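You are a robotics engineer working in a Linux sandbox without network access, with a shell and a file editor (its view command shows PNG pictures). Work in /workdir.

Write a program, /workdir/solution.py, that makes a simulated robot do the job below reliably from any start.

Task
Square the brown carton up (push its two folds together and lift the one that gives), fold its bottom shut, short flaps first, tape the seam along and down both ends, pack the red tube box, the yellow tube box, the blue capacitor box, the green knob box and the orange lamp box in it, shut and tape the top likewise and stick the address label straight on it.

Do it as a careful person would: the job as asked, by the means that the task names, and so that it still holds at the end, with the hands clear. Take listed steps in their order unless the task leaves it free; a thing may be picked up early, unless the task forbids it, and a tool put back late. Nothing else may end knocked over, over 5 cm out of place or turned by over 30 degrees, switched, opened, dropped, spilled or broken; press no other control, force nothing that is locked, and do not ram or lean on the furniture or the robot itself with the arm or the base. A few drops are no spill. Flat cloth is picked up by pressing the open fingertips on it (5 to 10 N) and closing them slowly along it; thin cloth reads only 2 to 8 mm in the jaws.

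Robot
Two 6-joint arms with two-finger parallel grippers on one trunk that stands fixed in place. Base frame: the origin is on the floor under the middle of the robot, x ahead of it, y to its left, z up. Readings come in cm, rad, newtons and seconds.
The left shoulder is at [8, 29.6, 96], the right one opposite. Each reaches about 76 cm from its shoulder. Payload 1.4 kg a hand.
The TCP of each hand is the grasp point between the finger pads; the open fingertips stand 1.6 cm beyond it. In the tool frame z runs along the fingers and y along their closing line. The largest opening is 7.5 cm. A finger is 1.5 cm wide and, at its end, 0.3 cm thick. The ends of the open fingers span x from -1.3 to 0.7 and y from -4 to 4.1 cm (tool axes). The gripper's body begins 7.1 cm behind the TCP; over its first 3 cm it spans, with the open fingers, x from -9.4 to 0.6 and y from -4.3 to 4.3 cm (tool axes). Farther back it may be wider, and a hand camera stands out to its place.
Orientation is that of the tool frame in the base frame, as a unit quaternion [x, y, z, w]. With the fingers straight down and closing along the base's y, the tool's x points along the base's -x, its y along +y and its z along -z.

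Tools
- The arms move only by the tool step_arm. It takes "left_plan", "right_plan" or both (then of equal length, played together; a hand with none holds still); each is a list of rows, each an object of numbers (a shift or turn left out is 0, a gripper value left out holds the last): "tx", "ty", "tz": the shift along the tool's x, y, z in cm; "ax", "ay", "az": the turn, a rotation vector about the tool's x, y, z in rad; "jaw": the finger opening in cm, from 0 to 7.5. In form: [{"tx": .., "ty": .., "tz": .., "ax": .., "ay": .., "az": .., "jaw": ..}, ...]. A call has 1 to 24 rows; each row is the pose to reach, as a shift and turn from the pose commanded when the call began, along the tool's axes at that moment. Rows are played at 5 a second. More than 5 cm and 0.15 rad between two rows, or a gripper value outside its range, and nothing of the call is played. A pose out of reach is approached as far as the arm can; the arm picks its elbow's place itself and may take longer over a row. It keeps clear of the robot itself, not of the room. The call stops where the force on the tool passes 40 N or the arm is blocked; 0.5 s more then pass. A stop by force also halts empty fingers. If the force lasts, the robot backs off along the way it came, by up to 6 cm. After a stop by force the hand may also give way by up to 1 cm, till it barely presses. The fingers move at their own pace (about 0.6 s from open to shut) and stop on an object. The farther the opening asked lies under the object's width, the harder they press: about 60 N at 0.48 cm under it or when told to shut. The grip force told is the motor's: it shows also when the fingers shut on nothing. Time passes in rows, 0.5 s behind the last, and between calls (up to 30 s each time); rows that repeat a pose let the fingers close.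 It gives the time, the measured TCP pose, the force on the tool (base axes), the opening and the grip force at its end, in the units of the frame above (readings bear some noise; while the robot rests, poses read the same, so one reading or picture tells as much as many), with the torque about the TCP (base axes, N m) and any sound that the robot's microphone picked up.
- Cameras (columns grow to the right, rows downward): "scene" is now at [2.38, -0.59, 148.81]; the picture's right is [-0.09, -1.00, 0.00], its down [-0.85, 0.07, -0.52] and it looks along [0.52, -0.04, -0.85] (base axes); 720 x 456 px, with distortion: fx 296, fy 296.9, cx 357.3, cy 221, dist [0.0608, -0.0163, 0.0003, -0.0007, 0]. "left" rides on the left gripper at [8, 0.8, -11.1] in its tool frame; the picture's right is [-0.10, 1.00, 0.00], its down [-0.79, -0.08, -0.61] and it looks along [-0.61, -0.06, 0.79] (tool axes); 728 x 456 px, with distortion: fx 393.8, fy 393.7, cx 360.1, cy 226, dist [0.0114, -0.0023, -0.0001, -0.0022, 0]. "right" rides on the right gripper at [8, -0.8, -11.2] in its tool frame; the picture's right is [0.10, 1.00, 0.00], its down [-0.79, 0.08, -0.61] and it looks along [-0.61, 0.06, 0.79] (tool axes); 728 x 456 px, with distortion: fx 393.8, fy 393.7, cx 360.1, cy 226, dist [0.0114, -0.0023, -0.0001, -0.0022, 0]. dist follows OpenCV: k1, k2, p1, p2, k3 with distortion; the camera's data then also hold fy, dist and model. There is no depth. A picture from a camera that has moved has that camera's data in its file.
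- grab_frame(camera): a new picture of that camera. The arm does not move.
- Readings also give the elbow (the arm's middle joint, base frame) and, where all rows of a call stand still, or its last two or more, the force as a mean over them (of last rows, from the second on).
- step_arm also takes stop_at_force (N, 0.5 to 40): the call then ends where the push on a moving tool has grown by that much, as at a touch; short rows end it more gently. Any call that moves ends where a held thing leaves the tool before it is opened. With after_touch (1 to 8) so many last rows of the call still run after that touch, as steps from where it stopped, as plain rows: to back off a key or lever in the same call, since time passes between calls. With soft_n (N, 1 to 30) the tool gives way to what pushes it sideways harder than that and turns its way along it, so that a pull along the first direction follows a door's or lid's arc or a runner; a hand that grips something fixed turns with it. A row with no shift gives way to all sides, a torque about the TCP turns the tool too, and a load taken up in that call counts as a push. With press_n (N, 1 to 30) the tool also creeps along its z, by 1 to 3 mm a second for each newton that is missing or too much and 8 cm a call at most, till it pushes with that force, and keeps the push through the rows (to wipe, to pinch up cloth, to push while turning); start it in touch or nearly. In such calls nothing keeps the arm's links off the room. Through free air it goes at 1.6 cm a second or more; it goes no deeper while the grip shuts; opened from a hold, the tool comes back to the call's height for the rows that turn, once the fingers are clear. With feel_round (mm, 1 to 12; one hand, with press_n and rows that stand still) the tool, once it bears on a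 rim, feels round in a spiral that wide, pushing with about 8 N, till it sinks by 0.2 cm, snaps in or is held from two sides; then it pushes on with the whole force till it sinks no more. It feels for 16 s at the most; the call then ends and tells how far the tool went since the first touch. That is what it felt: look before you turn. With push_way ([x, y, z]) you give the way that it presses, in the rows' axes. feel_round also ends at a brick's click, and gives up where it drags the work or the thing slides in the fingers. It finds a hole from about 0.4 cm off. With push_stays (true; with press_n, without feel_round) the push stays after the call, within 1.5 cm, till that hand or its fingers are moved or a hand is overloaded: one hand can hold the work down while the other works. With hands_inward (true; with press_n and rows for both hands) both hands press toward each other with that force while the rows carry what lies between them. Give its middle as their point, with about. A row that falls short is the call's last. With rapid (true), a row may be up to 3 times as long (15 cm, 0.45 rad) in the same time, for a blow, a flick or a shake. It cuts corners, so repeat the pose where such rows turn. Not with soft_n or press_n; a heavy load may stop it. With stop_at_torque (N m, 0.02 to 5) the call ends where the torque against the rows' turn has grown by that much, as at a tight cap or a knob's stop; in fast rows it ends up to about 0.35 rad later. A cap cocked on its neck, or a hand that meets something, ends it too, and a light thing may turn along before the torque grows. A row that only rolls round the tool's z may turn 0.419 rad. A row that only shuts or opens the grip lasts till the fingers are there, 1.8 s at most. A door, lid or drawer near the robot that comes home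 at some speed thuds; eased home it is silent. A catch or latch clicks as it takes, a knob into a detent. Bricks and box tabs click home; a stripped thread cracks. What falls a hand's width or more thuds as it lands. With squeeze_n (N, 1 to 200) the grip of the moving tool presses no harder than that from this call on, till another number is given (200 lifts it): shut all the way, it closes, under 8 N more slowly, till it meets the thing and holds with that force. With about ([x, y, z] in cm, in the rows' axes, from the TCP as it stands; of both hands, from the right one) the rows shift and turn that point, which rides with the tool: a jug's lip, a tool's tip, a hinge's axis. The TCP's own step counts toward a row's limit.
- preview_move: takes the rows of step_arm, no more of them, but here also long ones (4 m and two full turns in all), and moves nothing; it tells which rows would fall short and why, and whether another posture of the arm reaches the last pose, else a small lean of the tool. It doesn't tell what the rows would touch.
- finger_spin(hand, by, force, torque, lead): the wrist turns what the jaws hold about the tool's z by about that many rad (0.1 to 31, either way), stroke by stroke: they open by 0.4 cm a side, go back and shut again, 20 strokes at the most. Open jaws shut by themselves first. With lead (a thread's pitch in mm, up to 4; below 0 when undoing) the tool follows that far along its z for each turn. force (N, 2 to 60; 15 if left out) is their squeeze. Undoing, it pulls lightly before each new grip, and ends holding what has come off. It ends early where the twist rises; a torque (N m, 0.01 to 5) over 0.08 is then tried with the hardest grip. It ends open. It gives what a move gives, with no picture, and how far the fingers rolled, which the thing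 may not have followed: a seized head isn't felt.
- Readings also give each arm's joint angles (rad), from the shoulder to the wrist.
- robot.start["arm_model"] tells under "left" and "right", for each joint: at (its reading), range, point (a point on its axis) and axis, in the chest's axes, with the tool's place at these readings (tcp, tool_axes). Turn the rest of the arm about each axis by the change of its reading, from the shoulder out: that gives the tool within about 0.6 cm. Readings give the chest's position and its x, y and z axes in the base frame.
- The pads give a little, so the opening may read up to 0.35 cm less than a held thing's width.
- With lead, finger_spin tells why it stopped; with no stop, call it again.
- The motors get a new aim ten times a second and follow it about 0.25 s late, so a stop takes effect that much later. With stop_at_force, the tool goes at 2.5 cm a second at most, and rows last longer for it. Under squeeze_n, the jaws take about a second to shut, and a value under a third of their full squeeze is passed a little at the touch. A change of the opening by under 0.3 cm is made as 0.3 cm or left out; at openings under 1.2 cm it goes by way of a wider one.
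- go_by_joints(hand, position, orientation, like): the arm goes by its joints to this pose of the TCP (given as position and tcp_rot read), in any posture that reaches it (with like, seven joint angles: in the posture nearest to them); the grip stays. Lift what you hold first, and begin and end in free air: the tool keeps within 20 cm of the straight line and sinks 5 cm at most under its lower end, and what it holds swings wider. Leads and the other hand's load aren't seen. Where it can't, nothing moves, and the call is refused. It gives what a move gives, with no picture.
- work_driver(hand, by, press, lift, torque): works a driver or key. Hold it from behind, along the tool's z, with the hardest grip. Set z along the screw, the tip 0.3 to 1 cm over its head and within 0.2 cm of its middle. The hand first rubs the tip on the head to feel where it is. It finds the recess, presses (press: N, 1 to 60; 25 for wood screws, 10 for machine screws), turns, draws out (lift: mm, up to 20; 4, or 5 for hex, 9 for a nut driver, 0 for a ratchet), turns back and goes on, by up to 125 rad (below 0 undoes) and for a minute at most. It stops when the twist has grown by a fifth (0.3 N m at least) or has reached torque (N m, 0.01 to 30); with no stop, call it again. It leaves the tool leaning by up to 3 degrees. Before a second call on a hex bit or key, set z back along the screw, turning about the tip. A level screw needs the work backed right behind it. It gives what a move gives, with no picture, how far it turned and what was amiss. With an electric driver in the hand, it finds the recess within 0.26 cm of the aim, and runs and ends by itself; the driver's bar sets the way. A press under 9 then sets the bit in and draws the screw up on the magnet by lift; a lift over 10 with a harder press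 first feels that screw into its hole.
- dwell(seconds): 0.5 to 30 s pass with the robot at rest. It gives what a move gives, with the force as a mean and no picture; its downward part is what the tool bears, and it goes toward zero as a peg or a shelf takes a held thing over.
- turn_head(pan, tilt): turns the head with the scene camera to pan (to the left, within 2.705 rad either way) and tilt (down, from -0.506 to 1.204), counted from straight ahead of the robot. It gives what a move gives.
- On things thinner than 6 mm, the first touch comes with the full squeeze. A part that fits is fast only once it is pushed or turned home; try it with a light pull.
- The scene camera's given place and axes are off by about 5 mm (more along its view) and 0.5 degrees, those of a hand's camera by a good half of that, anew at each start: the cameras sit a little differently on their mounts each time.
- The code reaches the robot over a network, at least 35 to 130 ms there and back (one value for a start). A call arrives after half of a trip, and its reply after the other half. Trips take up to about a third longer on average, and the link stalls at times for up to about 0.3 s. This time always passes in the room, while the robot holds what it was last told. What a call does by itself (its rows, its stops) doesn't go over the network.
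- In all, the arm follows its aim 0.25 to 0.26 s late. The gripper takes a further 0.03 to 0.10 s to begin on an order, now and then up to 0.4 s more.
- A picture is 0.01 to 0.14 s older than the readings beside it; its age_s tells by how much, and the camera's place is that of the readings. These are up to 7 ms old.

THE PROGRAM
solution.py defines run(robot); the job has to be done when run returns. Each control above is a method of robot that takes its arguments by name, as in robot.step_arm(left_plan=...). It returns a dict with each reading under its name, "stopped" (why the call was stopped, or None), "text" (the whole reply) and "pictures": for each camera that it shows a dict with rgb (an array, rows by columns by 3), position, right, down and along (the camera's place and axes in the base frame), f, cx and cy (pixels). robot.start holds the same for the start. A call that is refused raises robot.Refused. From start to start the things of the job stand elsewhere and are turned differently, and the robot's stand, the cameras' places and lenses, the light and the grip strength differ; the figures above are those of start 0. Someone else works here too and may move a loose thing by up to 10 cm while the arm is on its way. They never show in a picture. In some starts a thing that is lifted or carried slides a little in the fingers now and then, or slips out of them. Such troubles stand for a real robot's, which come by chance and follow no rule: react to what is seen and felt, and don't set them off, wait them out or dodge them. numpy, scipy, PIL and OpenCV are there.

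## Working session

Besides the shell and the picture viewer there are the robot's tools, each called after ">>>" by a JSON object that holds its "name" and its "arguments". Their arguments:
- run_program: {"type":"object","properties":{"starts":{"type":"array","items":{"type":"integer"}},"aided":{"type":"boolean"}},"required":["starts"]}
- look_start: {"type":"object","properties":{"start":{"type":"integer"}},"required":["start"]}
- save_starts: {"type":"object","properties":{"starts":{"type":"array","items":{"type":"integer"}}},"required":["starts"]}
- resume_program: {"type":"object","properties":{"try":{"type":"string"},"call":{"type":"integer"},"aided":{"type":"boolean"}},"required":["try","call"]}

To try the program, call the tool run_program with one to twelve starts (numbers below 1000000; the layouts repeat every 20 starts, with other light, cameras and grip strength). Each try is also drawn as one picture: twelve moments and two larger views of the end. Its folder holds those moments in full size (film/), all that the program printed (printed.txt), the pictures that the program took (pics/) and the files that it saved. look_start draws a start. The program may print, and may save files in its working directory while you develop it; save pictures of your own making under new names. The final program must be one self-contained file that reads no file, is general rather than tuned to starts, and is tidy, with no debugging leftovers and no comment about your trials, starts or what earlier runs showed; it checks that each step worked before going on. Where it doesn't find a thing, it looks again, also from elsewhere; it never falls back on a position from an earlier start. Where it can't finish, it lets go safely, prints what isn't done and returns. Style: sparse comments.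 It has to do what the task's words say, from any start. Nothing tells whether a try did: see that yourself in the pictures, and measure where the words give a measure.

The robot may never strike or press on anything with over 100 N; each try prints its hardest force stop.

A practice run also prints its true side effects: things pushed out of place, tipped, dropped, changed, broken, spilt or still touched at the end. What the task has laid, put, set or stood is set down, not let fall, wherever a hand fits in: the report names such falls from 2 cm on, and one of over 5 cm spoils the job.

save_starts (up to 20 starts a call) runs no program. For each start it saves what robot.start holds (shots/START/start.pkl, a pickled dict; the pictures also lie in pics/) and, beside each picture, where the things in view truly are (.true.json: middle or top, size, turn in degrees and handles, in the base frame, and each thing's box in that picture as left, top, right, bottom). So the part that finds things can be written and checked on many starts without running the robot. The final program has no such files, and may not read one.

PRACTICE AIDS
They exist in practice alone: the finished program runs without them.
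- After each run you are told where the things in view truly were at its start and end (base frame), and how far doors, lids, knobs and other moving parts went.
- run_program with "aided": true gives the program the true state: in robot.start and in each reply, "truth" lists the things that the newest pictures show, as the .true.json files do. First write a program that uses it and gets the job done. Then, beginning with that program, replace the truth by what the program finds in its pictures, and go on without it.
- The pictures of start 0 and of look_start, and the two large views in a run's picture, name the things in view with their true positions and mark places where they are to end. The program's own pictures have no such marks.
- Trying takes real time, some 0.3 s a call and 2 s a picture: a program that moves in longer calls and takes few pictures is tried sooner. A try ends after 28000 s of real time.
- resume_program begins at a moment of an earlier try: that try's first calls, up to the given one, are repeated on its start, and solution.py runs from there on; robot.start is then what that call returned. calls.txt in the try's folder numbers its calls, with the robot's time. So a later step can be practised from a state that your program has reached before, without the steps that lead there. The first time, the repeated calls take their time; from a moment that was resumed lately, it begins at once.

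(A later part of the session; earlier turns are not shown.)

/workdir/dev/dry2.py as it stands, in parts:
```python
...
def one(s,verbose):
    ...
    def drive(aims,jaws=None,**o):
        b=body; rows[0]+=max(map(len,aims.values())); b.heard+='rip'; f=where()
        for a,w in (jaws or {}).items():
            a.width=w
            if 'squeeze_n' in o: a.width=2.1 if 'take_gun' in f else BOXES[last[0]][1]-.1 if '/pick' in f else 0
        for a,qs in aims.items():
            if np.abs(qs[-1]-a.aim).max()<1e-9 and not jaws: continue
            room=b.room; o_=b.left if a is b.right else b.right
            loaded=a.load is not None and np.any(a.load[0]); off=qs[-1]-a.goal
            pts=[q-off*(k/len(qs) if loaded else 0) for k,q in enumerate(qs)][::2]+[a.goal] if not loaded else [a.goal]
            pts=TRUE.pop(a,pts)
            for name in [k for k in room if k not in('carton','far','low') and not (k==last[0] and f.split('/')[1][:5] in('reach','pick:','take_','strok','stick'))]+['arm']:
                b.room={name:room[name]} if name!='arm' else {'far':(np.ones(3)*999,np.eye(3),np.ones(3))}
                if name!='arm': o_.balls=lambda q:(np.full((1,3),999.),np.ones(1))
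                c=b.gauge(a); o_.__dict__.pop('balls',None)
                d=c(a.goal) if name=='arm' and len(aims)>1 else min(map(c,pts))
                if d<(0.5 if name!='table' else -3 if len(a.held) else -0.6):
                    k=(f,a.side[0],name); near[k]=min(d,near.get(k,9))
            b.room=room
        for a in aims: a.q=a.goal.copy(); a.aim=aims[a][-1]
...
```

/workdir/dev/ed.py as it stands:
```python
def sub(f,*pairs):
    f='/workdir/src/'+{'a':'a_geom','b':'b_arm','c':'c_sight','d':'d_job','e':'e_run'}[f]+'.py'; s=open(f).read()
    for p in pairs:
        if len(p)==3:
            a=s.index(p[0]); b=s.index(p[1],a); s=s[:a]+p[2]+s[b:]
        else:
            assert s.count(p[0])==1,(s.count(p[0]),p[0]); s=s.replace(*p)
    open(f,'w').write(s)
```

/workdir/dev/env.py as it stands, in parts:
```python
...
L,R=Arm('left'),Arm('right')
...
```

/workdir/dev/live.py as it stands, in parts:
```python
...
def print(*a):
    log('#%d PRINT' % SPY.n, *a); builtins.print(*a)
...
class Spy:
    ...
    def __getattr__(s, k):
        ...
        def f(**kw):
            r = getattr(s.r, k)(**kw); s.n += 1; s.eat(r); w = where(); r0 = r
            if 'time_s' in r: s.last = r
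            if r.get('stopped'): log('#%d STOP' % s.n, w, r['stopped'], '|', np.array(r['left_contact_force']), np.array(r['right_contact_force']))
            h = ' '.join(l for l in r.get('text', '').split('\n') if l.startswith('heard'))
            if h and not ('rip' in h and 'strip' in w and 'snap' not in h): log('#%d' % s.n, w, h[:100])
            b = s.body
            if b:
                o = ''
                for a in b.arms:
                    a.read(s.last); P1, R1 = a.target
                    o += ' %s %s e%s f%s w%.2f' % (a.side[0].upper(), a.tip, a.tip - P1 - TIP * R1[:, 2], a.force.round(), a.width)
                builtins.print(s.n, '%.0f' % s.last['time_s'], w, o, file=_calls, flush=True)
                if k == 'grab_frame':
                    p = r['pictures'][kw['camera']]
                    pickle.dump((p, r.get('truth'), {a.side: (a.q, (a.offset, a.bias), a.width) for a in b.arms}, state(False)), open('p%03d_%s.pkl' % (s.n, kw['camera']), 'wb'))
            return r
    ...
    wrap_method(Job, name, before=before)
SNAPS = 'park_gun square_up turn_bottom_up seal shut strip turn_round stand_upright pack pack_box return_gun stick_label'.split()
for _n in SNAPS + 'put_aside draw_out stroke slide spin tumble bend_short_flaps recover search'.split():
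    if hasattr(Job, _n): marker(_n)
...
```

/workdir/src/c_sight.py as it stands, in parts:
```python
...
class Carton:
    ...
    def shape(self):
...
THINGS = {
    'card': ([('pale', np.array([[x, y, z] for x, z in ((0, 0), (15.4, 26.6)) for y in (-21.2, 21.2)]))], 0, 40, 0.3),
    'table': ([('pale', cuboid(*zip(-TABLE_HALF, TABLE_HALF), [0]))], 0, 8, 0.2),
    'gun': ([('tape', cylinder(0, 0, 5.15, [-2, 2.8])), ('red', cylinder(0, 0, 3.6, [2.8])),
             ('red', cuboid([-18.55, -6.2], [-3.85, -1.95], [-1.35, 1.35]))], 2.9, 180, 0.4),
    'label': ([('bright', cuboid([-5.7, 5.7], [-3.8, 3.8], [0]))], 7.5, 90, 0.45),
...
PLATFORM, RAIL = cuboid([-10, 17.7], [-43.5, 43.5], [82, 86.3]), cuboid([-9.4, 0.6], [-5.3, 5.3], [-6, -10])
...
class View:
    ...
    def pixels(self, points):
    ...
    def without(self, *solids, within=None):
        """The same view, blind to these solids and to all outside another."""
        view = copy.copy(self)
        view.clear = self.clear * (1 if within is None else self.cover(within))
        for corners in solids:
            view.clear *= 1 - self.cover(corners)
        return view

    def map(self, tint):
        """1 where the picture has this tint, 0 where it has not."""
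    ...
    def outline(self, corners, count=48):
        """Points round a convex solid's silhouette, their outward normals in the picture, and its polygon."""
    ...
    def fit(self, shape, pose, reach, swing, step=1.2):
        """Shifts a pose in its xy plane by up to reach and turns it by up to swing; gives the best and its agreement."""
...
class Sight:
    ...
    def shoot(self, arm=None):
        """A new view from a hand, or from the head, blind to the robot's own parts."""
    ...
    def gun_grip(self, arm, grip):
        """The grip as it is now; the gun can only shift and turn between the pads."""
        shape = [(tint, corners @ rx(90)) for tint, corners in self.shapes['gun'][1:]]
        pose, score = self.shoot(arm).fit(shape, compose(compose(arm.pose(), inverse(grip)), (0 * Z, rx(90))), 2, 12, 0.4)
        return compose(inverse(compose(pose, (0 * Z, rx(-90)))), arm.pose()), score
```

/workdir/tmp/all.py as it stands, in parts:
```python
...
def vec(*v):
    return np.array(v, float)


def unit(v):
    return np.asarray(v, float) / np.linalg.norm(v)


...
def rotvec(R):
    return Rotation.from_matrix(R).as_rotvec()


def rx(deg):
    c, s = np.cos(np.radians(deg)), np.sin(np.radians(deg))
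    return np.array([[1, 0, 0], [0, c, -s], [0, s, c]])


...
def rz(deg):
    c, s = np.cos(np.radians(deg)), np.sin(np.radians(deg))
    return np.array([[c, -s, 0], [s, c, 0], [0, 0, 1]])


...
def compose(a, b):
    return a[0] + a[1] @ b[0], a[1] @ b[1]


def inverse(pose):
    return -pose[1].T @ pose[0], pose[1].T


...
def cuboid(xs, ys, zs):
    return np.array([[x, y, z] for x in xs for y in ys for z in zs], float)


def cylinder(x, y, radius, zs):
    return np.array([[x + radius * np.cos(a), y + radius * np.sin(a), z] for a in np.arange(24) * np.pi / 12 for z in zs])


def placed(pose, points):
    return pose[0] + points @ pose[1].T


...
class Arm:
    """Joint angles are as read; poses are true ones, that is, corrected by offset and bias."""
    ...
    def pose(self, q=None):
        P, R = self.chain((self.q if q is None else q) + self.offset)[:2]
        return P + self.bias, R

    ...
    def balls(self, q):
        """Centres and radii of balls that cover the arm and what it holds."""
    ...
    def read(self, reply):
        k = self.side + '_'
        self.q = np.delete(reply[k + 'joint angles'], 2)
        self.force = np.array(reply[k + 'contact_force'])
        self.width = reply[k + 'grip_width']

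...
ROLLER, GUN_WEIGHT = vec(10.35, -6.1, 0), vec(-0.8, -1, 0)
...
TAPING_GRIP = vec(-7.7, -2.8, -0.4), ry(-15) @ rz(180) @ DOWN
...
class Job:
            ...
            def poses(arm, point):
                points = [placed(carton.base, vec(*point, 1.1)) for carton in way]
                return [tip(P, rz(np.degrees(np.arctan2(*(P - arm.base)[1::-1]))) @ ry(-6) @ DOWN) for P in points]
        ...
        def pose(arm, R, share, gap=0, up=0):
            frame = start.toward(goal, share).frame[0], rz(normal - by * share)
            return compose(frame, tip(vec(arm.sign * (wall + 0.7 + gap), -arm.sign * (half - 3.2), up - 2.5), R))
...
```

```bash
cd /workdir; cat > dev/e2v.py <<'EOF'
"""offline access to pictures saved by the live harness"""
import glob,pickle,sys,io,os
exec(''.join(open(f).read() for f in sorted(glob.glob('/workdir/src/[a-d]_*.py'))))
np.set_printoptions(precision=2, suppress=True, linewidth=170)
class Fake:
    Refused=RuntimeError
    def grab_frame(s,camera): return {'pictures':{camera:s.pic}}
class U_(pickle.Unpickler):
    def persistent_load(s,k): return s.fake if k=='spy' else globals()[k]
def load(run,n):
    f=glob.glob('/workdir/runs/%s/p%03d_*.pkl'%(run if '_' in str(run) else '%03d_*'%int(run),n))[0]
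    p,tr,arms,st=pickle.load(open(f,'rb')); u=U_(io.BytesIO(st)); u.fake=Fake(); u.fake.pic=p; job=u.load()
    job.sight.shapes.update({k:v[0] for k,v in THINGS.items() if k!='carton'})
    side=f.split('_')[-1][:-4]; arm={'left':job.left,'right':job.right}.get(side)
    tr=tr and {t['name']:t for t in (tr['things'] if isinstance(tr,dict) else tr)}
    return job,job.sight.shoot(arm),tr
def bgr(v,shade=True):
    im=np.ascontiguousarray(v.rgb[:,:,::-1]).copy()
    if shade: im[v.clear==0]=im[v.clear==0]*0.7+np.array([60,0,0])
    return im
def draw(im,v,shape,pose,col=(0,255,0)):
    for t,c in shape:
        p,n,_=v.outline(placed(pose,c),160)
        for u in v.pixels(p): cv2.circle(im,tuple(np.int32(u+.5)),1,col,-1)
    return im
def sheet(ims,cols,name='/workdir/tmp/o.png',k=1):
    h,w=max(i.shape[0] for i in ims),max(i.shape[1] for i in ims)
    ims=[np.pad(i if i.ndim==3 else np.repeat(np.uint8(i*255)[...,None],3,2),((0,h-i.shape[0]),(0,w-i.shape[1]),(0,0))) for i in ims]
    ims+=[ims[0]*0]*(-len(ims)%cols)
    cv2.imwrite(name,cv2.resize(np.vstack([np.hstack(ims[i:i+cols]) for i in range(0,len(ims),cols)]),None,fx=k,fy=k,interpolation=cv2.INTER_AREA if k<1 else cv2.INTER_CUBIC))
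EOF
cat > tmp/g1.py <<'EOF'
exec(open('/workdir/dev/e2v.py').read())
ims=[]
for n in (49,272,280):
    job,v,tr=load(62,n); ims.append(draw(bgr(v),v,THINGS['gun'][0],job.poses['gun']))
for n in (58,290,304):
    job,v,tr=load(62,n); a=job.right; im=draw(bgr(v),v,THINGS['gun'][0],compose(a.pose(),inverse(job.grip)))
    g,s=job.sight.gun_grip(a,job.grip); ims.append(draw(im,v,THINGS['gun'][0][1:],compose(a.pose(),inverse(g)),(255,255,0)))
sheet([ims[i] for i in (0,3,1,4,2,5)],2,k=.85)
EOF
python3 tmp/g1.py
```

```text
(no output)
```

View /workdir/tmp/o.png

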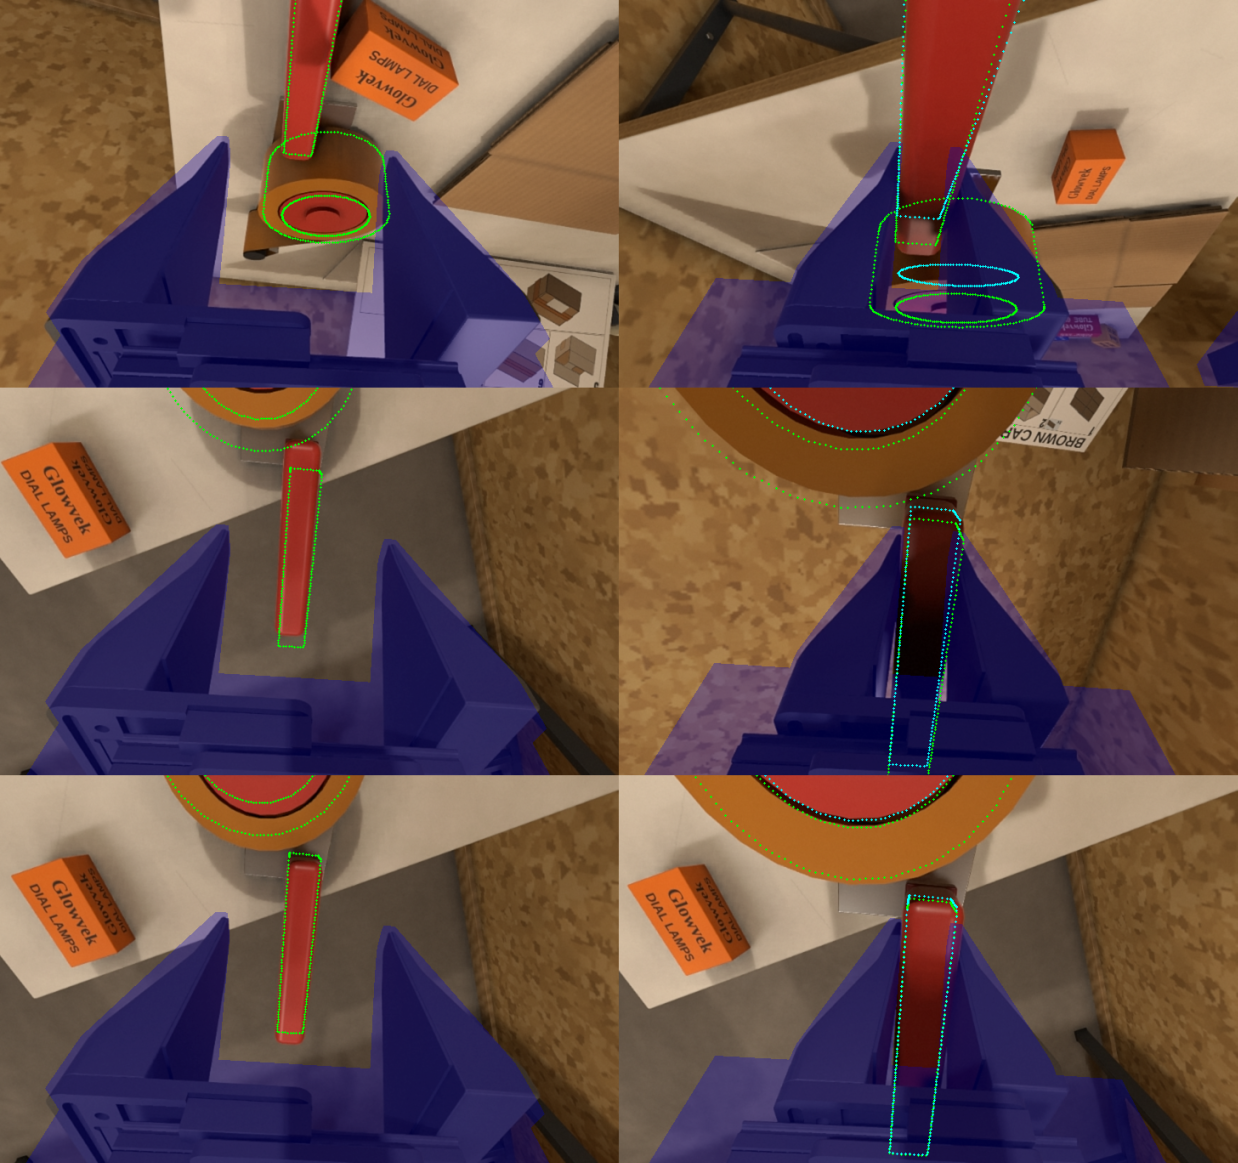

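```bash
cd /workdir; cat >> dev/e2v.py <<'EOF'
def vortho(v,O,A,B,ra,rb,s=30,g=1):
    a=np.arange(ra[0],ra[1],1/s); b=np.arange(rb[1],rb[0],-1/s)
    uv=v.pixels(np.array(O)+a[None,:,None]*np.array(A)+b[:,None,None]*np.array(B)).astype(np.float32)
    im=cv2.remap(np.ascontiguousarray(v.rgb[:,:,::-1]),uv[...,0],uv[...,1],cv2.INTER_CUBIC); im=(255*(im/255.)**0.7).astype(np.uint8)
    for x in range(int(ra[0]),int(ra[1]),g):
        for y in range(int(rb[0]),int(rb[1])+1,g): cv2.circle(im,(int((x-ra[0])*s),int((rb[1]-y)*s)),3 if x%(5*g)==0 and y%(5*g)==0 else 1,(0,0,255) if x==y==0 else (255,255,0),-1)
    return im
def truegun(tr):
    t=tr['red tape gun']; R=rz(t['yaw']); return np.array(t['centre'])+R@vec(3.8,1.05,0),R
EOF
cat > tmp/g2.py <<'EOF'
exec(open('/workdir/dev/e2v.py').read())
ims=[]
for n in (49,280,304):
    job,v,tr=load(62,n); P,R=truegun(tr); print(tr['red tape gun'], v.pose[0], job.right.pose()[0], np.degrees(job.right.offset), job.right.bias, v.camera.skew)
    ims.append(vortho(v,P+2.8*Z,R[:,0],R[:,1],(-21,12),(-7,6),s=30))
sheet(ims,1)
EOF
python3 tmp/g2.py
```

```text
{'name': 'red tape gun', 'centre': [53.4, -38.3, 76.9], 'size': [30.7, 12.5, 5.8], 'yaw': 10.0, 'tilt': 0, 'foot_top_z': [74.0, 79.8], 'handles': [[44.5, -41.6, 76.9]]} [ 33.48 -44.2   92.45] [ 44.46 -41.22  84.63] [ 0.03  0.19 -0.16  5.32 -0.12 -1.39] [ 2.12  0.37 -0.43] [ 0.03  0.08  0.01 -0.   -0.   -0.  ]
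{'name': 'red tape gun', 'centre': [53.7, -44.0, 76.9], 'size': [30.7, 12.5, 5.8], 'yaw': 65.0, 'tilt': 0, 'foot_top_z': [74.0, 79.8], 'handles': [[51.4, -53.2, 76.9]]} [ 54.49 -44.4   99.02] [ 53.3  -49.19  86.1 ] [ 0.03  0.19 -0.16  5.32 -0.12 -1.39] [ 2.12  0.37 -0.43] [ 0.03  0.08  0.01 -0.   -0.   -0.  ]
{'name': 'red tape gun', 'centre': [53.9, -44.4, 86.7], 'size': [30.7, 12.5, 5.8], 'yaw': 65.0, 'tilt': 2, 'foot_top_z': [83.2, 90.1], 'handles': [[51.5, -53.6, 86.5]]} [ 54.51 -44.83  99.54] [ 53.53 -49.2   86.41] [ 0.03  0.19 -0.16  5.32 -0.12 -1.39] [ 2.12  0.37 -0.43] [ 0.03  0.08  0.01 -0.   -0.   -0.  ]
```

View /workdir/tmp/o.png

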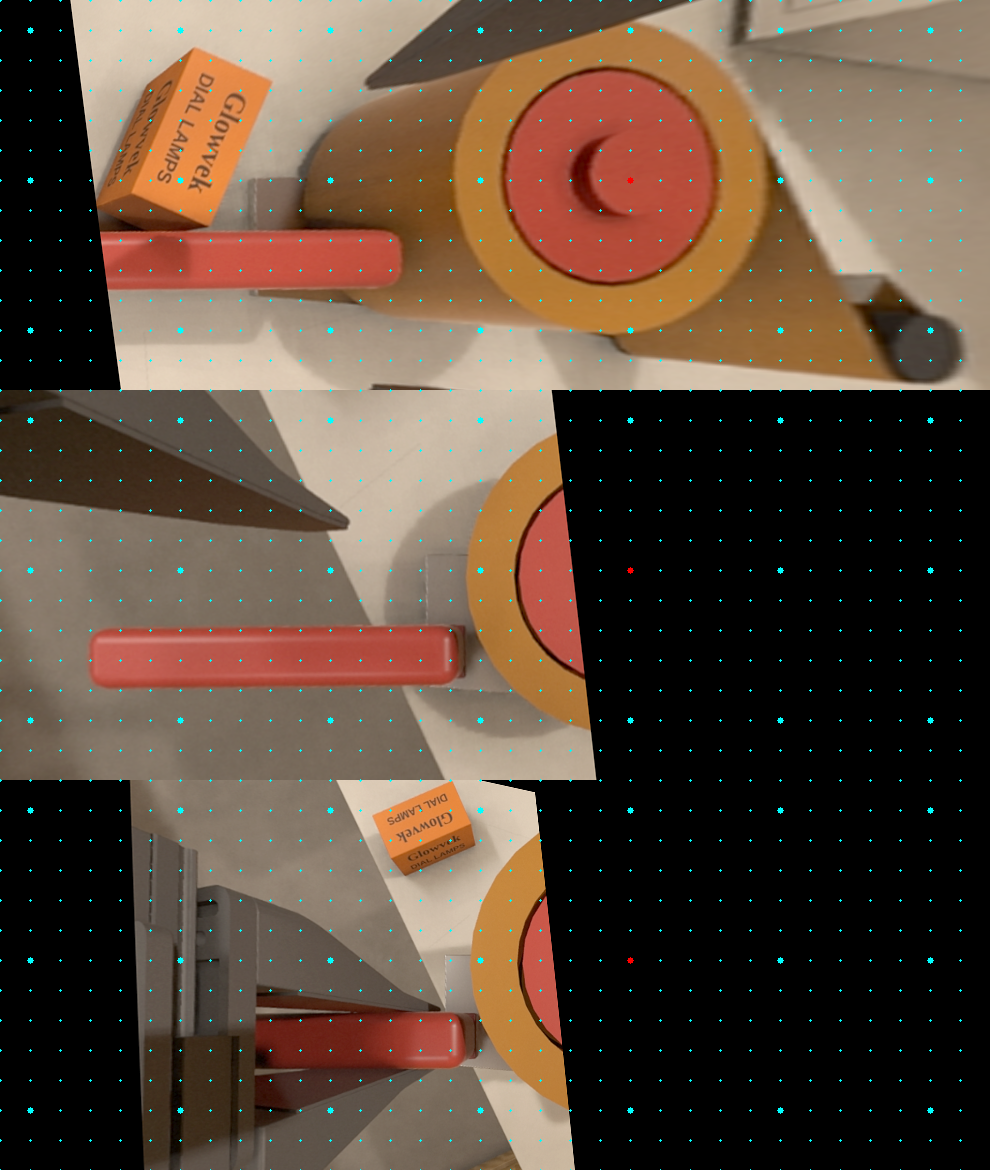

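```bash
cd /workdir; python3 - <<'EOF'
exec(open('dev/ed.py').read())
sub('c',("""    'gun': ([('tape', cylinder(0, 0, 5.15, [-2, 2.8])), ('red', cylinder(0, 0, 3.6, [2.8])),
             ('red', cuboid([-18.55, -6.2], [-3.85, -1.95], [-1.35, 1.35]))], 2.9, 180, 0.4),""",
"""    'gun': ([('tape', cylinder(0, 0, 5.25, [-2.3, 2.45])), ('red', cylinder(0, 0, 3.55, [2.45])),
             ('red', cuboid([-19, -5.8], [-3.85, -1.75], [-1.3, 1.3]))], 2.9, 180, 0.4),"""))
EOF
cat > tmp/g3.py <<'EOF'
exec(open('/workdir/dev/e2v.py').read())
data=[]
for n in (58,290,304):
    job,v,tr=load(62,n); data.append((v,job.right.pose(),job.right.width,job.grip if n!=304 else TAPING_GRIP,tr['red tape gun'],n))
E={}; exec(open('/workdir/dev/env.py').read(),E); E['usecal'](E['RUNS'][1])
for run in ('runs/050_start10','runs/055_start10','runs/048_start10','runs/046_start10','runs/047_start10'):
    for f in sorted(glob.glob(run+'/*right*.pkl')):
        d=pickle.load(open(f,'rb')); w=d[2]['right'][2]; t=E['things'](d[1]).get('red tape gun')
        if 1.9<w<2.4 and t: v=E['shot'](d,'right'); data.append((v,E['R'].pose(),w,TAPING_GRIP,t,f[5:8]+f.split('/')[-1][:4]))
def truth(pose,t,grip):
    P,Q=pose; c,h=Q.T@(t['centre']-P),Q.T@(np.array(t['handles'][0])-P); G=inverse(grip)[1]
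    x=unit((c-h)*[1,0,1]); R=np.column_stack([x,G[:,1],np.cross(x,G[:,1])]); return c+R@vec(3.8,1.05,0),R
ims=[]
for v,pose,w,grip,t,n in data:
    T=truth(pose,t,grip); o='%s true grip %s pitch %.1f'%(n,inverse(T)[0],np.degrees(rotvec(inverse(T)[1]@grip[1].T))[1])
    for first,free in ((0,0),(0,1),(1,1)):
        u=copy.copy(v)
        if free: u.clear=np.ones_like(v.clear); u=u.without(placed(pose,RAIL))
        shape=[(tint,c@rx(90)) for tint,c in THINGS['gun'][0][first:]]
        p,s=u.fit(shape,compose(compose(pose,inverse(grip)),(0*Z,rx(90))),2,12,0.4); g=compose(inverse(pose),compose(p,(0*Z,rx(-90))))
        o+=' | %s %.2f'%((T[1].T@(placed(g,ROLLER)-placed(T,ROLLER)))[::2].round(1),s)
        if (first,free)==(0,1): ims.append(draw(bgr(u),u,THINGS['gun'][0],compose(pose,g)))
    print(o)
sheet(ims[:6],3,k=.6)
EOF
python3 tmp/g3.py
```

```text
58 true grip [-10.1   -2.78   0.  ] pitch 0.8 | [-0.8 -3.9] 0.10 | [ 1.2 -2.1] 0.21 | [ 1.6 -1.8] 0.27
290 true grip [-8.8  -3.16 -0.53] pitch -0.1 | [-1.3 -2.4] 0.24 | [-1.3 -2.4] 0.34 | [-1.3 -3.8] 0.32
304 true grip [-8.32 -2.71 -0.21] pitch -0.5 | [-0.7 -2.5] 0.31 | [-0.7 -2.5] 0.38 | [-0.5 -3.8] 0.37
050p250 true grip [-7.49 -2.81  0.11] pitch -0.8 | [-1.3 -2.9] 0.22 | [-1.1 -2.3] 0.34 | [-1. -2.] 0.36
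050p254 true grip [-7.78 -2.8  -0.56] pitch -1.0 | [-1.5 -2.9] 0.20 | [-1.5 -3. ] 0.28 | [-1.1 -1. ] 0.31
050p267 true grip [-7.91 -2.33 -0.69] pitch -0.7 | [-1.8 -3.8] 0.19 | [-1.8 -3.8] 0.26 | [-1.2 -1.7] 0.29
050p270 true grip [-7.51 -2.77 -0.08] pitch -1.3 | [-1.3 -3. ] 0.23 | [-1.2 -2.6] 0.35 | [-0.8 -1.2] 0.38
055p296 true grip [-7.19 -2.73  0.3 ] pitch -0.8 | [-1.  -2.6] 0.22 | [-1.  -2.6] 0.33 | [-0.3  0.2] 0.34
055p298 true grip [-7.47 -2.71  0.11] pitch -0.7 | [-1.3 -2.9] 0.24 | [-1. -2.] 0.36 | [-0.8 -1.1] 0.37
055p526 true grip [-7.67 -2.82  0.27] pitch 0.6 | [-1.5 -3. ] 0.26 | [-1.5 -2.9] 0.36 | [-1.  -1.3] 0.37
055p530 true grip [-7.97 -2.87 -0.62] pitch 1.0 | [-1.9 -3.9] 0.22 | [-0.9  0.8] 0.32 | [-0.9  0.8] 0.31
055p547 true grip [-7.97 -2.77  0.07] pitch -3.4 | [-1.  -2.3] 0.32 | [-1.  -2.2] 0.41 | [-0.8 -1.9] 0.37
```

View /workdir/tmp/o.png

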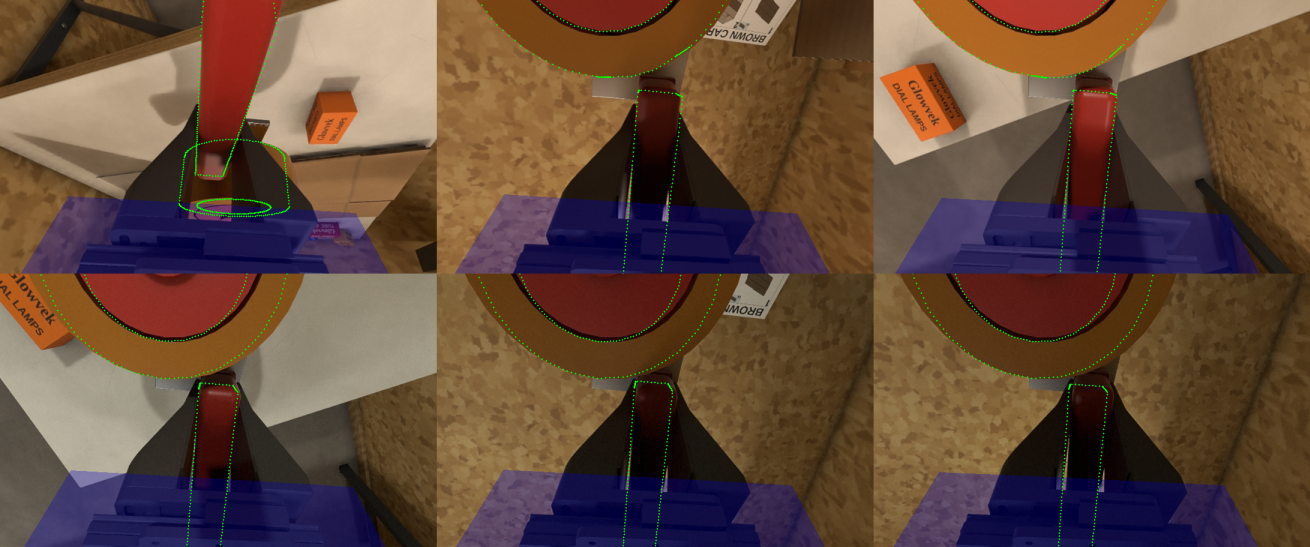

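```bash
cd /workdir; python3 - <<'EOF'
s=open('tmp/g3.py').read(); s=s[:s.index('ims=[]')]
s+='''
for v,pose,w,grip,t,n in data[1:]:
    T=truth(pose,t,grip); gun=compose(pose,inverse(grip)); eye,R=compose(inverse(gun),v.pose)
    mask=cv2.morphologyEx(np.uint8(v.map('red')>0.5),cv2.MORPH_OPEN,np.ones((5,5)))
    cs=[c[:,0] for c in cv2.findContours(mask,cv2.RETR_EXTERNAL,cv2.CHAIN_APPROX_NONE)[0] if c[...,1].min()<2]
    c=max(cs,key=len); c=c[c[:,1]>2]
    rays=v.rays(c)@R.T; p=rays[:,:2]/-rays[:,2:]
    keep=np.ones(len(p),bool)
    for _ in range(3):
        *m,k=np.linalg.lstsq(np.c_[2*p,np.ones(len(p))][keep],(p*p).sum(1)[keep],rcond=None)[0]; r=np.sqrt(k+np.dot(m,m))
        d=np.abs(np.linalg.norm(p-m,axis=1)-r); keep=d<3*np.median(d)
    hub=eye+vec(*m,-1)*3.55/r; true=placed(inverse(gun),placed(pose,placed(T,2.45*Z)))
    print(n,len(p),'res %.4f'%np.median(d),'hub',hub,'true',true,'diff',hub-true)
'''
open('tmp/g4.py','w').write(s)
EOF
python3 tmp/g4.py
```

```text
290 256 res 0.0018 hub [ 0.37 -0.01  2.74] true [1.1  0.36 2.57] diff [-0.73 -0.37  0.17]
304 242 res 0.0011 hub [ 0.66 -0.21  2.92] true [ 0.64 -0.09  2.19] diff [ 0.01 -0.12  0.72]
050p250 348 res 0.0009 hub [-0.65 -0.32  2.45] true [-0.18  0.01  1.84] diff [-0.47 -0.33  0.61]
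050p254 359 res 0.0008 hub [-0.78 -0.39  2.61] true [ 0.13 -0.    2.48] diff [-0.91 -0.39  0.13]
050p267 360 res 0.0008 hub [-0.68 -0.43  2.67] true [ 0.25 -0.47  2.64] diff [-0.93  0.04  0.03]
050p270 351 res 0.0008 hub [-0.62 -0.26  2.41] true [-0.14 -0.03  1.96] diff [-0.48 -0.24  0.45]
055p296 354 res 0.0010 hub [-0.72 -0.3   2.24] true [-0.48 -0.07  1.65] diff [-0.24 -0.23  0.59]
055p298 351 res 0.0008 hub [-0.69 -0.34  2.28] true [-0.2  -0.09  1.86] diff [-0.49 -0.26  0.43]
055p526 337 res 0.0008 hub [-0.57 -0.22  2.49] true [-0.05  0.02  1.86] diff [-0.52 -0.24  0.63]
055p530 349 res 0.0007 hub [-0.65 -0.27  2.75] true [0.21 0.07 2.8 ] diff [-0.86 -0.34 -0.05]
055p547 304 res 0.0038 hub [ 0.01 -0.26  2.19] true [ 0.39 -0.03  1.5 ] diff [-0.39 -0.23  0.69]
```

```bash
cd /workdir; tail -22 dev/e44.py | cut -c1-220; tail -12 runs/058_start10/log.txt | cut -c1-260; ls runs/058_start10
```

```text
def run(robot):
    global JOB
    job, b, L, R = begin(robot); c = job.carton; JOB = job
    view(job, R, vec(79, -23, 81), vec(1, 0.2, -0.6), 'card', 7); job.rest(R)
    Q = rz(-90) @ ry(25 - 90) @ rz(-90) @ DOWN
    x = -3.3
    def held(angle, up=0, back=0): return c.at(vec(x, -5.7 + back + 9.4 * np.cos(np.radians(angle)), 9.4 * np.sin(np.radians(angle)) + up), Q)
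    L.held = np.array([[0, -1, 6, 4], [0, -2, 9, 4]])
    b.travel(L, held(37, 5)); b.settle(L); lab(b, 'l0'); L.held = L.held[:0]
    b.move(L, held(37, 1), speed=1); b.settle(L); lab(b, 'l1')
    b.move(L, held(37, 0), held(30), speed=0.4); lab(b, 'l2')
    b.move(L, held(20), held(10), held(5), speed=0.5); b.settle(L); lab(b, 'l3'); show(b, L)
    G = R.hand(70, 30)
    b.travel(R, c.at(vec(x, -4.5, 4), G), jaw=0); b.move(R, c.at(vec(x, -4.5, 0.3), G), speed=0.8); b.press({R: -8 * Z}); show(b, R)
    b.track([{R: c.push(vec(x, y, 0.2), G, -8 * Z)} for y in steps(-4.5, -0.5, 6)]); lab(b, 'l4')
    b.move(L, held(5, 0.7), jaws={L: 1.5}); b.wait(0.5); lab(b, 'l5')
    b.move(L, held(5, 0.7, 4), speed=0.5); lab(b, 'l6'); show(b, L)
    b.move(L, held(5, 6, 9), speed=1.5); lab(b, 'l7')
    b.track([{R: c.push(vec(x, y, 0.2), G, -8 * Z)} for y in steps(-0.5, 5.5, 8)]); show(b, R)
    b.press({R: 0 * Z}); b.shift(R, 5 * Z); job.rest(); lab(b, 'l8', 'scene'); angles(b)
    view(job, R, c.at(vec(x, 0, 0), DOWN)[0], vec(0.5, 0.6, -1), 'l9', 9); job.rest(R)
    snap(job, 'label')
l3 (array([-3.19, -0.09,  0.85]), -163.0, 0, [84.4, 86.1])
#635  L tip [33.1 -1.5 85.1] err [-0.1  0.1 -0.2] [ 0.  0. -0.] f [-1. -3.  5.] w 0.04
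#639  R tip [35.4 -8.9 84.6] err [-0.2  0.5 -0.1] [1. 2. 0.] f [ 1. -2. 12.] w 0.00
l4 (array([-3.16,  0.01,  0.85]), -163.0, 0, [84.4, 86.1])
l5 (array([-2.92,  0.46,  1.15]), -163.0, 0, [84.4, 86.8])
l6 (array([-2.93,  0.77,  0.05]), -163.0, 0, [84.4, 84.6])
#646  L tip [32.   2.2 86.3] err [ 0.  -0.1  0.3] [-0. -0. -0.] f [ 2. -4. -3.] w 1.52
l7 (array([-2.93,  0.77,  0.05]), -163.0, 0, [84.4, 84.6])
#649  R tip [34.  -0.9 84.7] err [ 1.4 -1.1  0.1] [-2. -1. -3.] f [-2. -8. 10.] w 0.00
l8 (array([-2.12,  7.85,  0.05]), -165.0, 0, [84.4, 84.6])
    CARTON ([28.6, 2.0, 79.2], 104.0, 90) btf=90 bw=92 ftf=90 ltf=90 lw=88 rtf=90 rw=88
SNAP label call 665
calls.txt
card.pkl
film
film.png
l0.pkl
l1.pkl
l2.pkl
l3.pkl
l4.pkl
l5.pkl
l6.pkl
l7.pkl
l8.pkl
l9.pkl
log.txt
pics
printed.txt
snap_label.pkl
solution.py
```

```bash
cd /workdir; cat > tmp/t1.py <<'EOF'
import pickle,glob,sys
last={}
for f in sorted(glob.glob('runs/%s*/p*.pkl'%sys.argv[1])):
    tr=pickle.load(open(f,'rb'))[1]; tr=tr['things'] if isinstance(tr,dict) else tr
    for t in tr:
        if 'carton' in t['name']: continue
        k=t['name']; v=(t['centre'],t['yaw'],t['tilt'])
        if k in last and max(abs(a-b) for a,b in zip(last[k][0][0],v[0]))>0.5: print(k,last[k],'->',f.split('/')[-1][:4],v)
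        last[k]=v,f.split('/')[-1][:4]
EOF
python3 tmp/t1.py 062; sed -n '84,104p' runs/062_start11/where.txt | cut -c1-70; python3 - <<'EOF'
import pickle,numpy as np
LAY=pickle.load(open('/workdir/tmp/lay0.pkl','rb'))
for s in range(20):
    card,sh,T=LAY[s]
    print(s,'sh',np.round(sh[:2]),'card',np.round(card[0][:2]),' '.join('%s(%.0f,%.0f,%.0f)'%(n.split()[0][:3],*T[n]['centre'][:2],(T[n]['yaw']+180)%180-90) for n in ('brown carton','red tube box','yellow tube box','blue capacitor box','green knob box','orange lamp box','address label') if n in T))
EOF
```

```text
red tape gun (([53.4, -38.3, 76.9], 10.0, 0), 'p049') -> p058 ([53.8, -44.8, 85.0], 65.0, 1)
red tape gun (([53.8, -44.8, 85.0], 65.0, 1), 'p058') -> p070 ([53.7, -44.0, 76.9], 65.0, 0)
orange lamp box (([44.5, -36.5, 75.5], 166.0, 0), 'p070') -> p087 ([38.6, -44.9, 75.5], 178.0, 0)
yellow tube box (([37.7, 38.9, 76.0], -160.0, 0), 'p087') -> p105 ([38.8, 44.7, 76.0], -160.0, 0)
blue capacitor box (([48.9, 35.4, 75.5], -172.0, 0), 'p087') -> p105 ([44.9, 47.0, 75.5], 180.0, 0)
red tube box (([44.9, 25.3, 76.0], -99.0, 0), 'p105') -> p122 ([51.1, 39.8, 76.0], -90.0, 0)
red tube box (([51.1, 39.8, 76.0], -90.0, 0), 'p195') -> p210 ([51.6, 38.0, 76.0], -92.0, 0)
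red tape gun (([53.7, -44.0, 76.9], 65.0, 0), 'p280') -> p290 ([45.1, -30.4, 102.0], -55.0, 90)
red tape gun (([45.1, -30.4, 102.0], -55.0, 90), 'p290') -> p304 ([53.9, -44.4, 86.7], 65.0, 2)
84 200 make_room/put_aside/pick:1207  L [ 37.3  30.4 120. ] e[0.4 0.2 
85 206 put_aside/pick/reach_for:940  L [47.8 30.  99. ] e[-1.3 -1.7 16
86 209 put_aside/pick/reach_for:940  L [48.9 31.9 82.8] e[-0.2  0.1  0
87 209 pick/reach_for/shoot:698  L [48.9 31.9 82.8] e[-0.2  0.1  0.1] 
88 211 put_aside/pick/reach_for:951  L [48.1 36.8 78.5] e[-0.1  0.2  0
89 212 put_aside/pick/reach_for:953  L [48.6 36.6 78.5] e[0.4 0.  0. ]
90 213 put_aside/pick/reach_for:953  L [48.  36.7 78.5] e[-0.2  0.2  0
91 215 put_aside/pick/reach_for:954  L [48.3 36.8 75. ] e[0.  0.2 0. ]
92 217 make_room/put_aside/pick:1209  L [48.3 36.8 74.7] e[ 0.   0.2 -
93 219 make_room/put_aside/pick:1220  L [48.  36.8 81.8] e[-0.2  0.2 -
94 223 make_room/put_aside/set_down:1254  L [44.5 48.5 81.5] e[-0.1 -0
95 225 make_room/put_aside/set_down:1255  L [44.4 48.5 76.8] e[-0.2 -0
96 226 make_room/put_aside/set_down:1256  L [44.7 48.6 76.9] e[ 0.1  0
97 227 make_room/put_aside/set_down:1256  L [44.2 48.6 76.8] e[-0.4 -0
98 228 make_room/put_aside/set_down:1257  L [44.5 48.6 74.9] e[-0.1 -0
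99 229 put_aside/set_down/release:1225  L [44.5 48.6 74.8] e[-0.1  0. 
100 231 make_room/put_aside/set_down:1259  L [44.7 48.6 82.9] e[ 0.1 -
101 232 make_room/put_aside/pick:1207  L [44.4 48.5 83. ] e[-0.2 -0.1 
102 238 put_aside/pick/reach_for:940  L [41.8 28.8 82.8] e[1.3 2.7 0.1
103 239 put_aside/pick/reach_for:940  L [40.7 26.2 82.8] e[0.1 0.1 0.1
104 240 put_aside/pick/reach_for:940  L [40.8 26.1 82.9] e[ 0.2 -0.   
0 sh [0. 0.] card [ 75. -19.] bro(47,-2,24) red(39,18,-84) yel(38,37,-90) blu(66,4,17) gre(52,29,9) ora(33,-35,86) add(66,23,-23)
1 sh [-10.  -5.] card [ 58. -13.] bro(41,-7,-11) red(28,10,-2) yel(43,30,8) blu(51,20,-63) gre(40,21,-41) ora(27,-43,-53) add(62,17,9)
2 sh [ 0. -5.] card [ 73. -25.] bro(46,-7,9) red(45,11,0) yel(41,20,-30) blu(57,12,25) gre(54,27,52) ora(42,-46,-70) add(75,12,11)
3 sh [0. 5.] card [74. -8.] bro(41,5,0) red(44,26,70) yel(55,23,-88) blu(40,39,-21) gre(55,40,22) ora(41,-28,87) add(66,26,-18)
4 sh [-10.   0.] card [ 66. -13.] bro(42,0,10) red(39,40,60) yel(28,20,22) blu(43,20,8) gre(49,37,11) ora(28,-39,76) add(65,18,31)
5 sh [-5. -5.] card [ 70. -14.] bro(42,-6,-11) red(45,12,-2) yel(35,29,13) blu(64,3,9) gre(48,18,8) ora(40,-39,74) add(62,17,15)
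6 sh [-5.  5.] card [70. -9.] bro(46,1,-15) red(36,19,1) yel(47,37,-75) blu(48,22,-34) gre(30,32,-70) ora(36,-36,-48) add(69,23,4)
7 sh [-5. -5.] card [ 68. -16.] bro(40,-6,86) red(52,20,5) yel(40,21,-52) blu(51,13,3) gre(36,36,-14) ora(40,-28,66) add(62,16,-5)
8 sh [-5. -5.] card [ 41. -21.] bro(28,-5,-6) red(19,22,-74) yel(40,16,-60) blu(47,-2,-89) gre(40,27,-29) ora(22,-46,-86) add(52,18,-8)
9 sh [0. 0.] card [ 73. -12.] bro(44,-1,9) red(39,36,-6) yel(37,23,55) blu(59,16,-14) gre(51,35,19) ora(41,-37,-90) add(70,19,-8)
10 sh [0. 0.] card [ 74. -11.] bro(49,-1,0) red(36,17,19) yel(50,19,-66) blu(57,34,-15) gre(59,24,-10) ora(38,-37,-80) add(68,21,0)
11 sh [0. 5.] card [69. -6.] bro(44,4,1) red(45,25,-9) yel(38,39,-70) blu(49,35,-82) gre(60,26,1) ora(44,-36,76) add(69,28,-2)
12 sh [-5.  0.] card [ 72. -19.] bro(44,-6,0) red(31,22,-79) yel(40,27,-66) blu(48,13,33) gre(53,30,65) ora(34,-42,-80) add(64,16,0)
13 sh [-10.   0.] card [ 63. -11.] bro(38,-3,6) red(30,18,-2) yel(36,31,-5) blu(31,39,60) gre(48,19,-83) ora(28,-37,-62) add(60,25,-25)
14 sh [-5. -5.] card [ 70. -17.] bro(44,-6,0) red(33,13,19) yel(34,23,-18) blu(55,12,89) gre(49,30,33) ora(34,-42,-80) add(64,16,0)
15 sh [-10.  -5.] card [ 46. -23.] bro(32,-6,-6) red(29,12,-4) yel(24,24,-17) blu(51,-7,67) gre(42,20,-36) ora(26,-47,-76) add(53,14,14)
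16 sh [-10.   5.] card [64. -1.] bro(39,9,0) red(26,29,-3) yel(36,44,-53) blu(49,29,78) gre(26,42,-6) ora(28,-27,-80) add(58,31,0)
17 sh [ 0. -5.] card [ 75. -16.] bro(48,-6,-6) red(44,17,-6) yel(41,26,25) blu(68,2,36) gre(57,22,60) ora(40,-40,-64) add(67,15,12)
18 sh [0. 0.] card [ 73. -11.] bro(49,2,0) red(34,21,85) yel(45,30,-24) blu(69,3,-88) gre(44,22,-10) ora(38,-37,-80) add(68,21,0)
19 sh [0. 5.] card [70. -2.] bro(51,1,-16) red(41,24,-12) yel(43,34,48) blu(54,24,-88) gre(56,37,60) ora(39,-36,-84) add(68,30,1)
```

```bash
cd /workdir; cat > tmp/occ.py <<'EOF'
import sys; sys.argv=['x']; __name__='occ'
exec(open('/workdir/dev/dry2.py').read())
ims=[]
for lay,bench in ((11,(41,0)),(11,(36,-2))):
    S=8; im=np.full((70*S,120*S,3),255,np.uint8); rec=[]
    oldc=Arm.command
    def command(arm,q):
        st=[x.name for x in traceback.extract_stack()]
        if not any(k in st for k in ('route','travel','put_aside','take_gun','lay_gun','pack','stick_label','stroke')):
            k=[n for n in ('square_up','tumble','slide','spin','bend_short_flaps','shut','strip') if n in st]
            if k and 'pack' not in done:
                p,r=arm.balls(q); rec.extend((k[-1] if 'slide' not in k else 'slide',a,b) for a,b in zip(p,r) if a[2]-b<79.5)
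        if 'pack' in st: done.append('pack')
        return oldc(arm,q)
    Arm.command=command; done=[]
    olds=Job.survey
    def survey(j): olds(j); j.bench=bench
    Job.survey=survey
    one(lay,False); Job.survey=olds; Arm.command=oldc
    col=dict(square_up=(0,0,255),tumble=(0,160,0),slide=(255,0,0),spin=(255,0,255),bend_short_flaps=(0,200,200),shut=(200,200,0),strip=(0,0,0))
    px=lambda x,y:(int((60-y)*S),int((80-x)*S))
    for top in (79.5,77.5):
      for k,p,r in rec:
        if p[2]-r<top: cv2.circle(im,px(*p[:2]),int(S*np.sqrt(r*r-max(p[2]-top,0)**2)),tuple(int(c if top<78 else 128+c/2) for c in col[k]),-1 if top>78 else 1)
    for x in range(10,80,5):
        for y in range(-60,61,5): cv2.circle(im,px(x,y),2 if x%10==0==y%10 else 1,(90,90,90),-1)
    for y in range(-50,51,10): cv2.putText(im,str(y),px(12,y),0,.45,(0,0,0))
    for x in range(20,80,10): cv2.putText(im,str(x),px(x,59),0,.45,(0,0,0))
    ims.append(im[10*S:])
cv2.imwrite('/workdir/tmp/o.png',np.vstack(ims))
EOF
python3 tmp/occ.py | cut -c1-900
```

```text
== 11 bench [41  0] gun(54,-43,55) orange(37,-45,0) blue(45,48,90) red(55,46,90) sq 41.0 gun(57,-37,10) rows 6533 12s 
    /stick_label:1537 r arm -3.2; /stick_label:1538 r arm -3.2; /stick_label:1534 r arm -0.7; /stick_label:1539 l arm -3.2; /stick_label:1540 l arm -3.2; /stick_label:1540 r arm -3.2; stick_label/look:915 l arm -0.2
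== 11 bench [36 -2] gun(54,-43,55) orange(35,-47,0) red(49,46,0) sq 36.0 gun(57,-37,10) rows 6149 11s 
    strip/lay_gun:1426 r table -0.8; turn_round/spin:1112 r platform -1.0; /stick_label:1537 r arm -3.2; /stick_label:1538 r arm -3.2; /stick_label:1534 r arm -0.7; /stick_label:1539 l arm -3.2; /stick_label:1540 l arm -3.2; /stick_label:1540 r arm -3.2; stick_label/look:915 l arm -0.3
```

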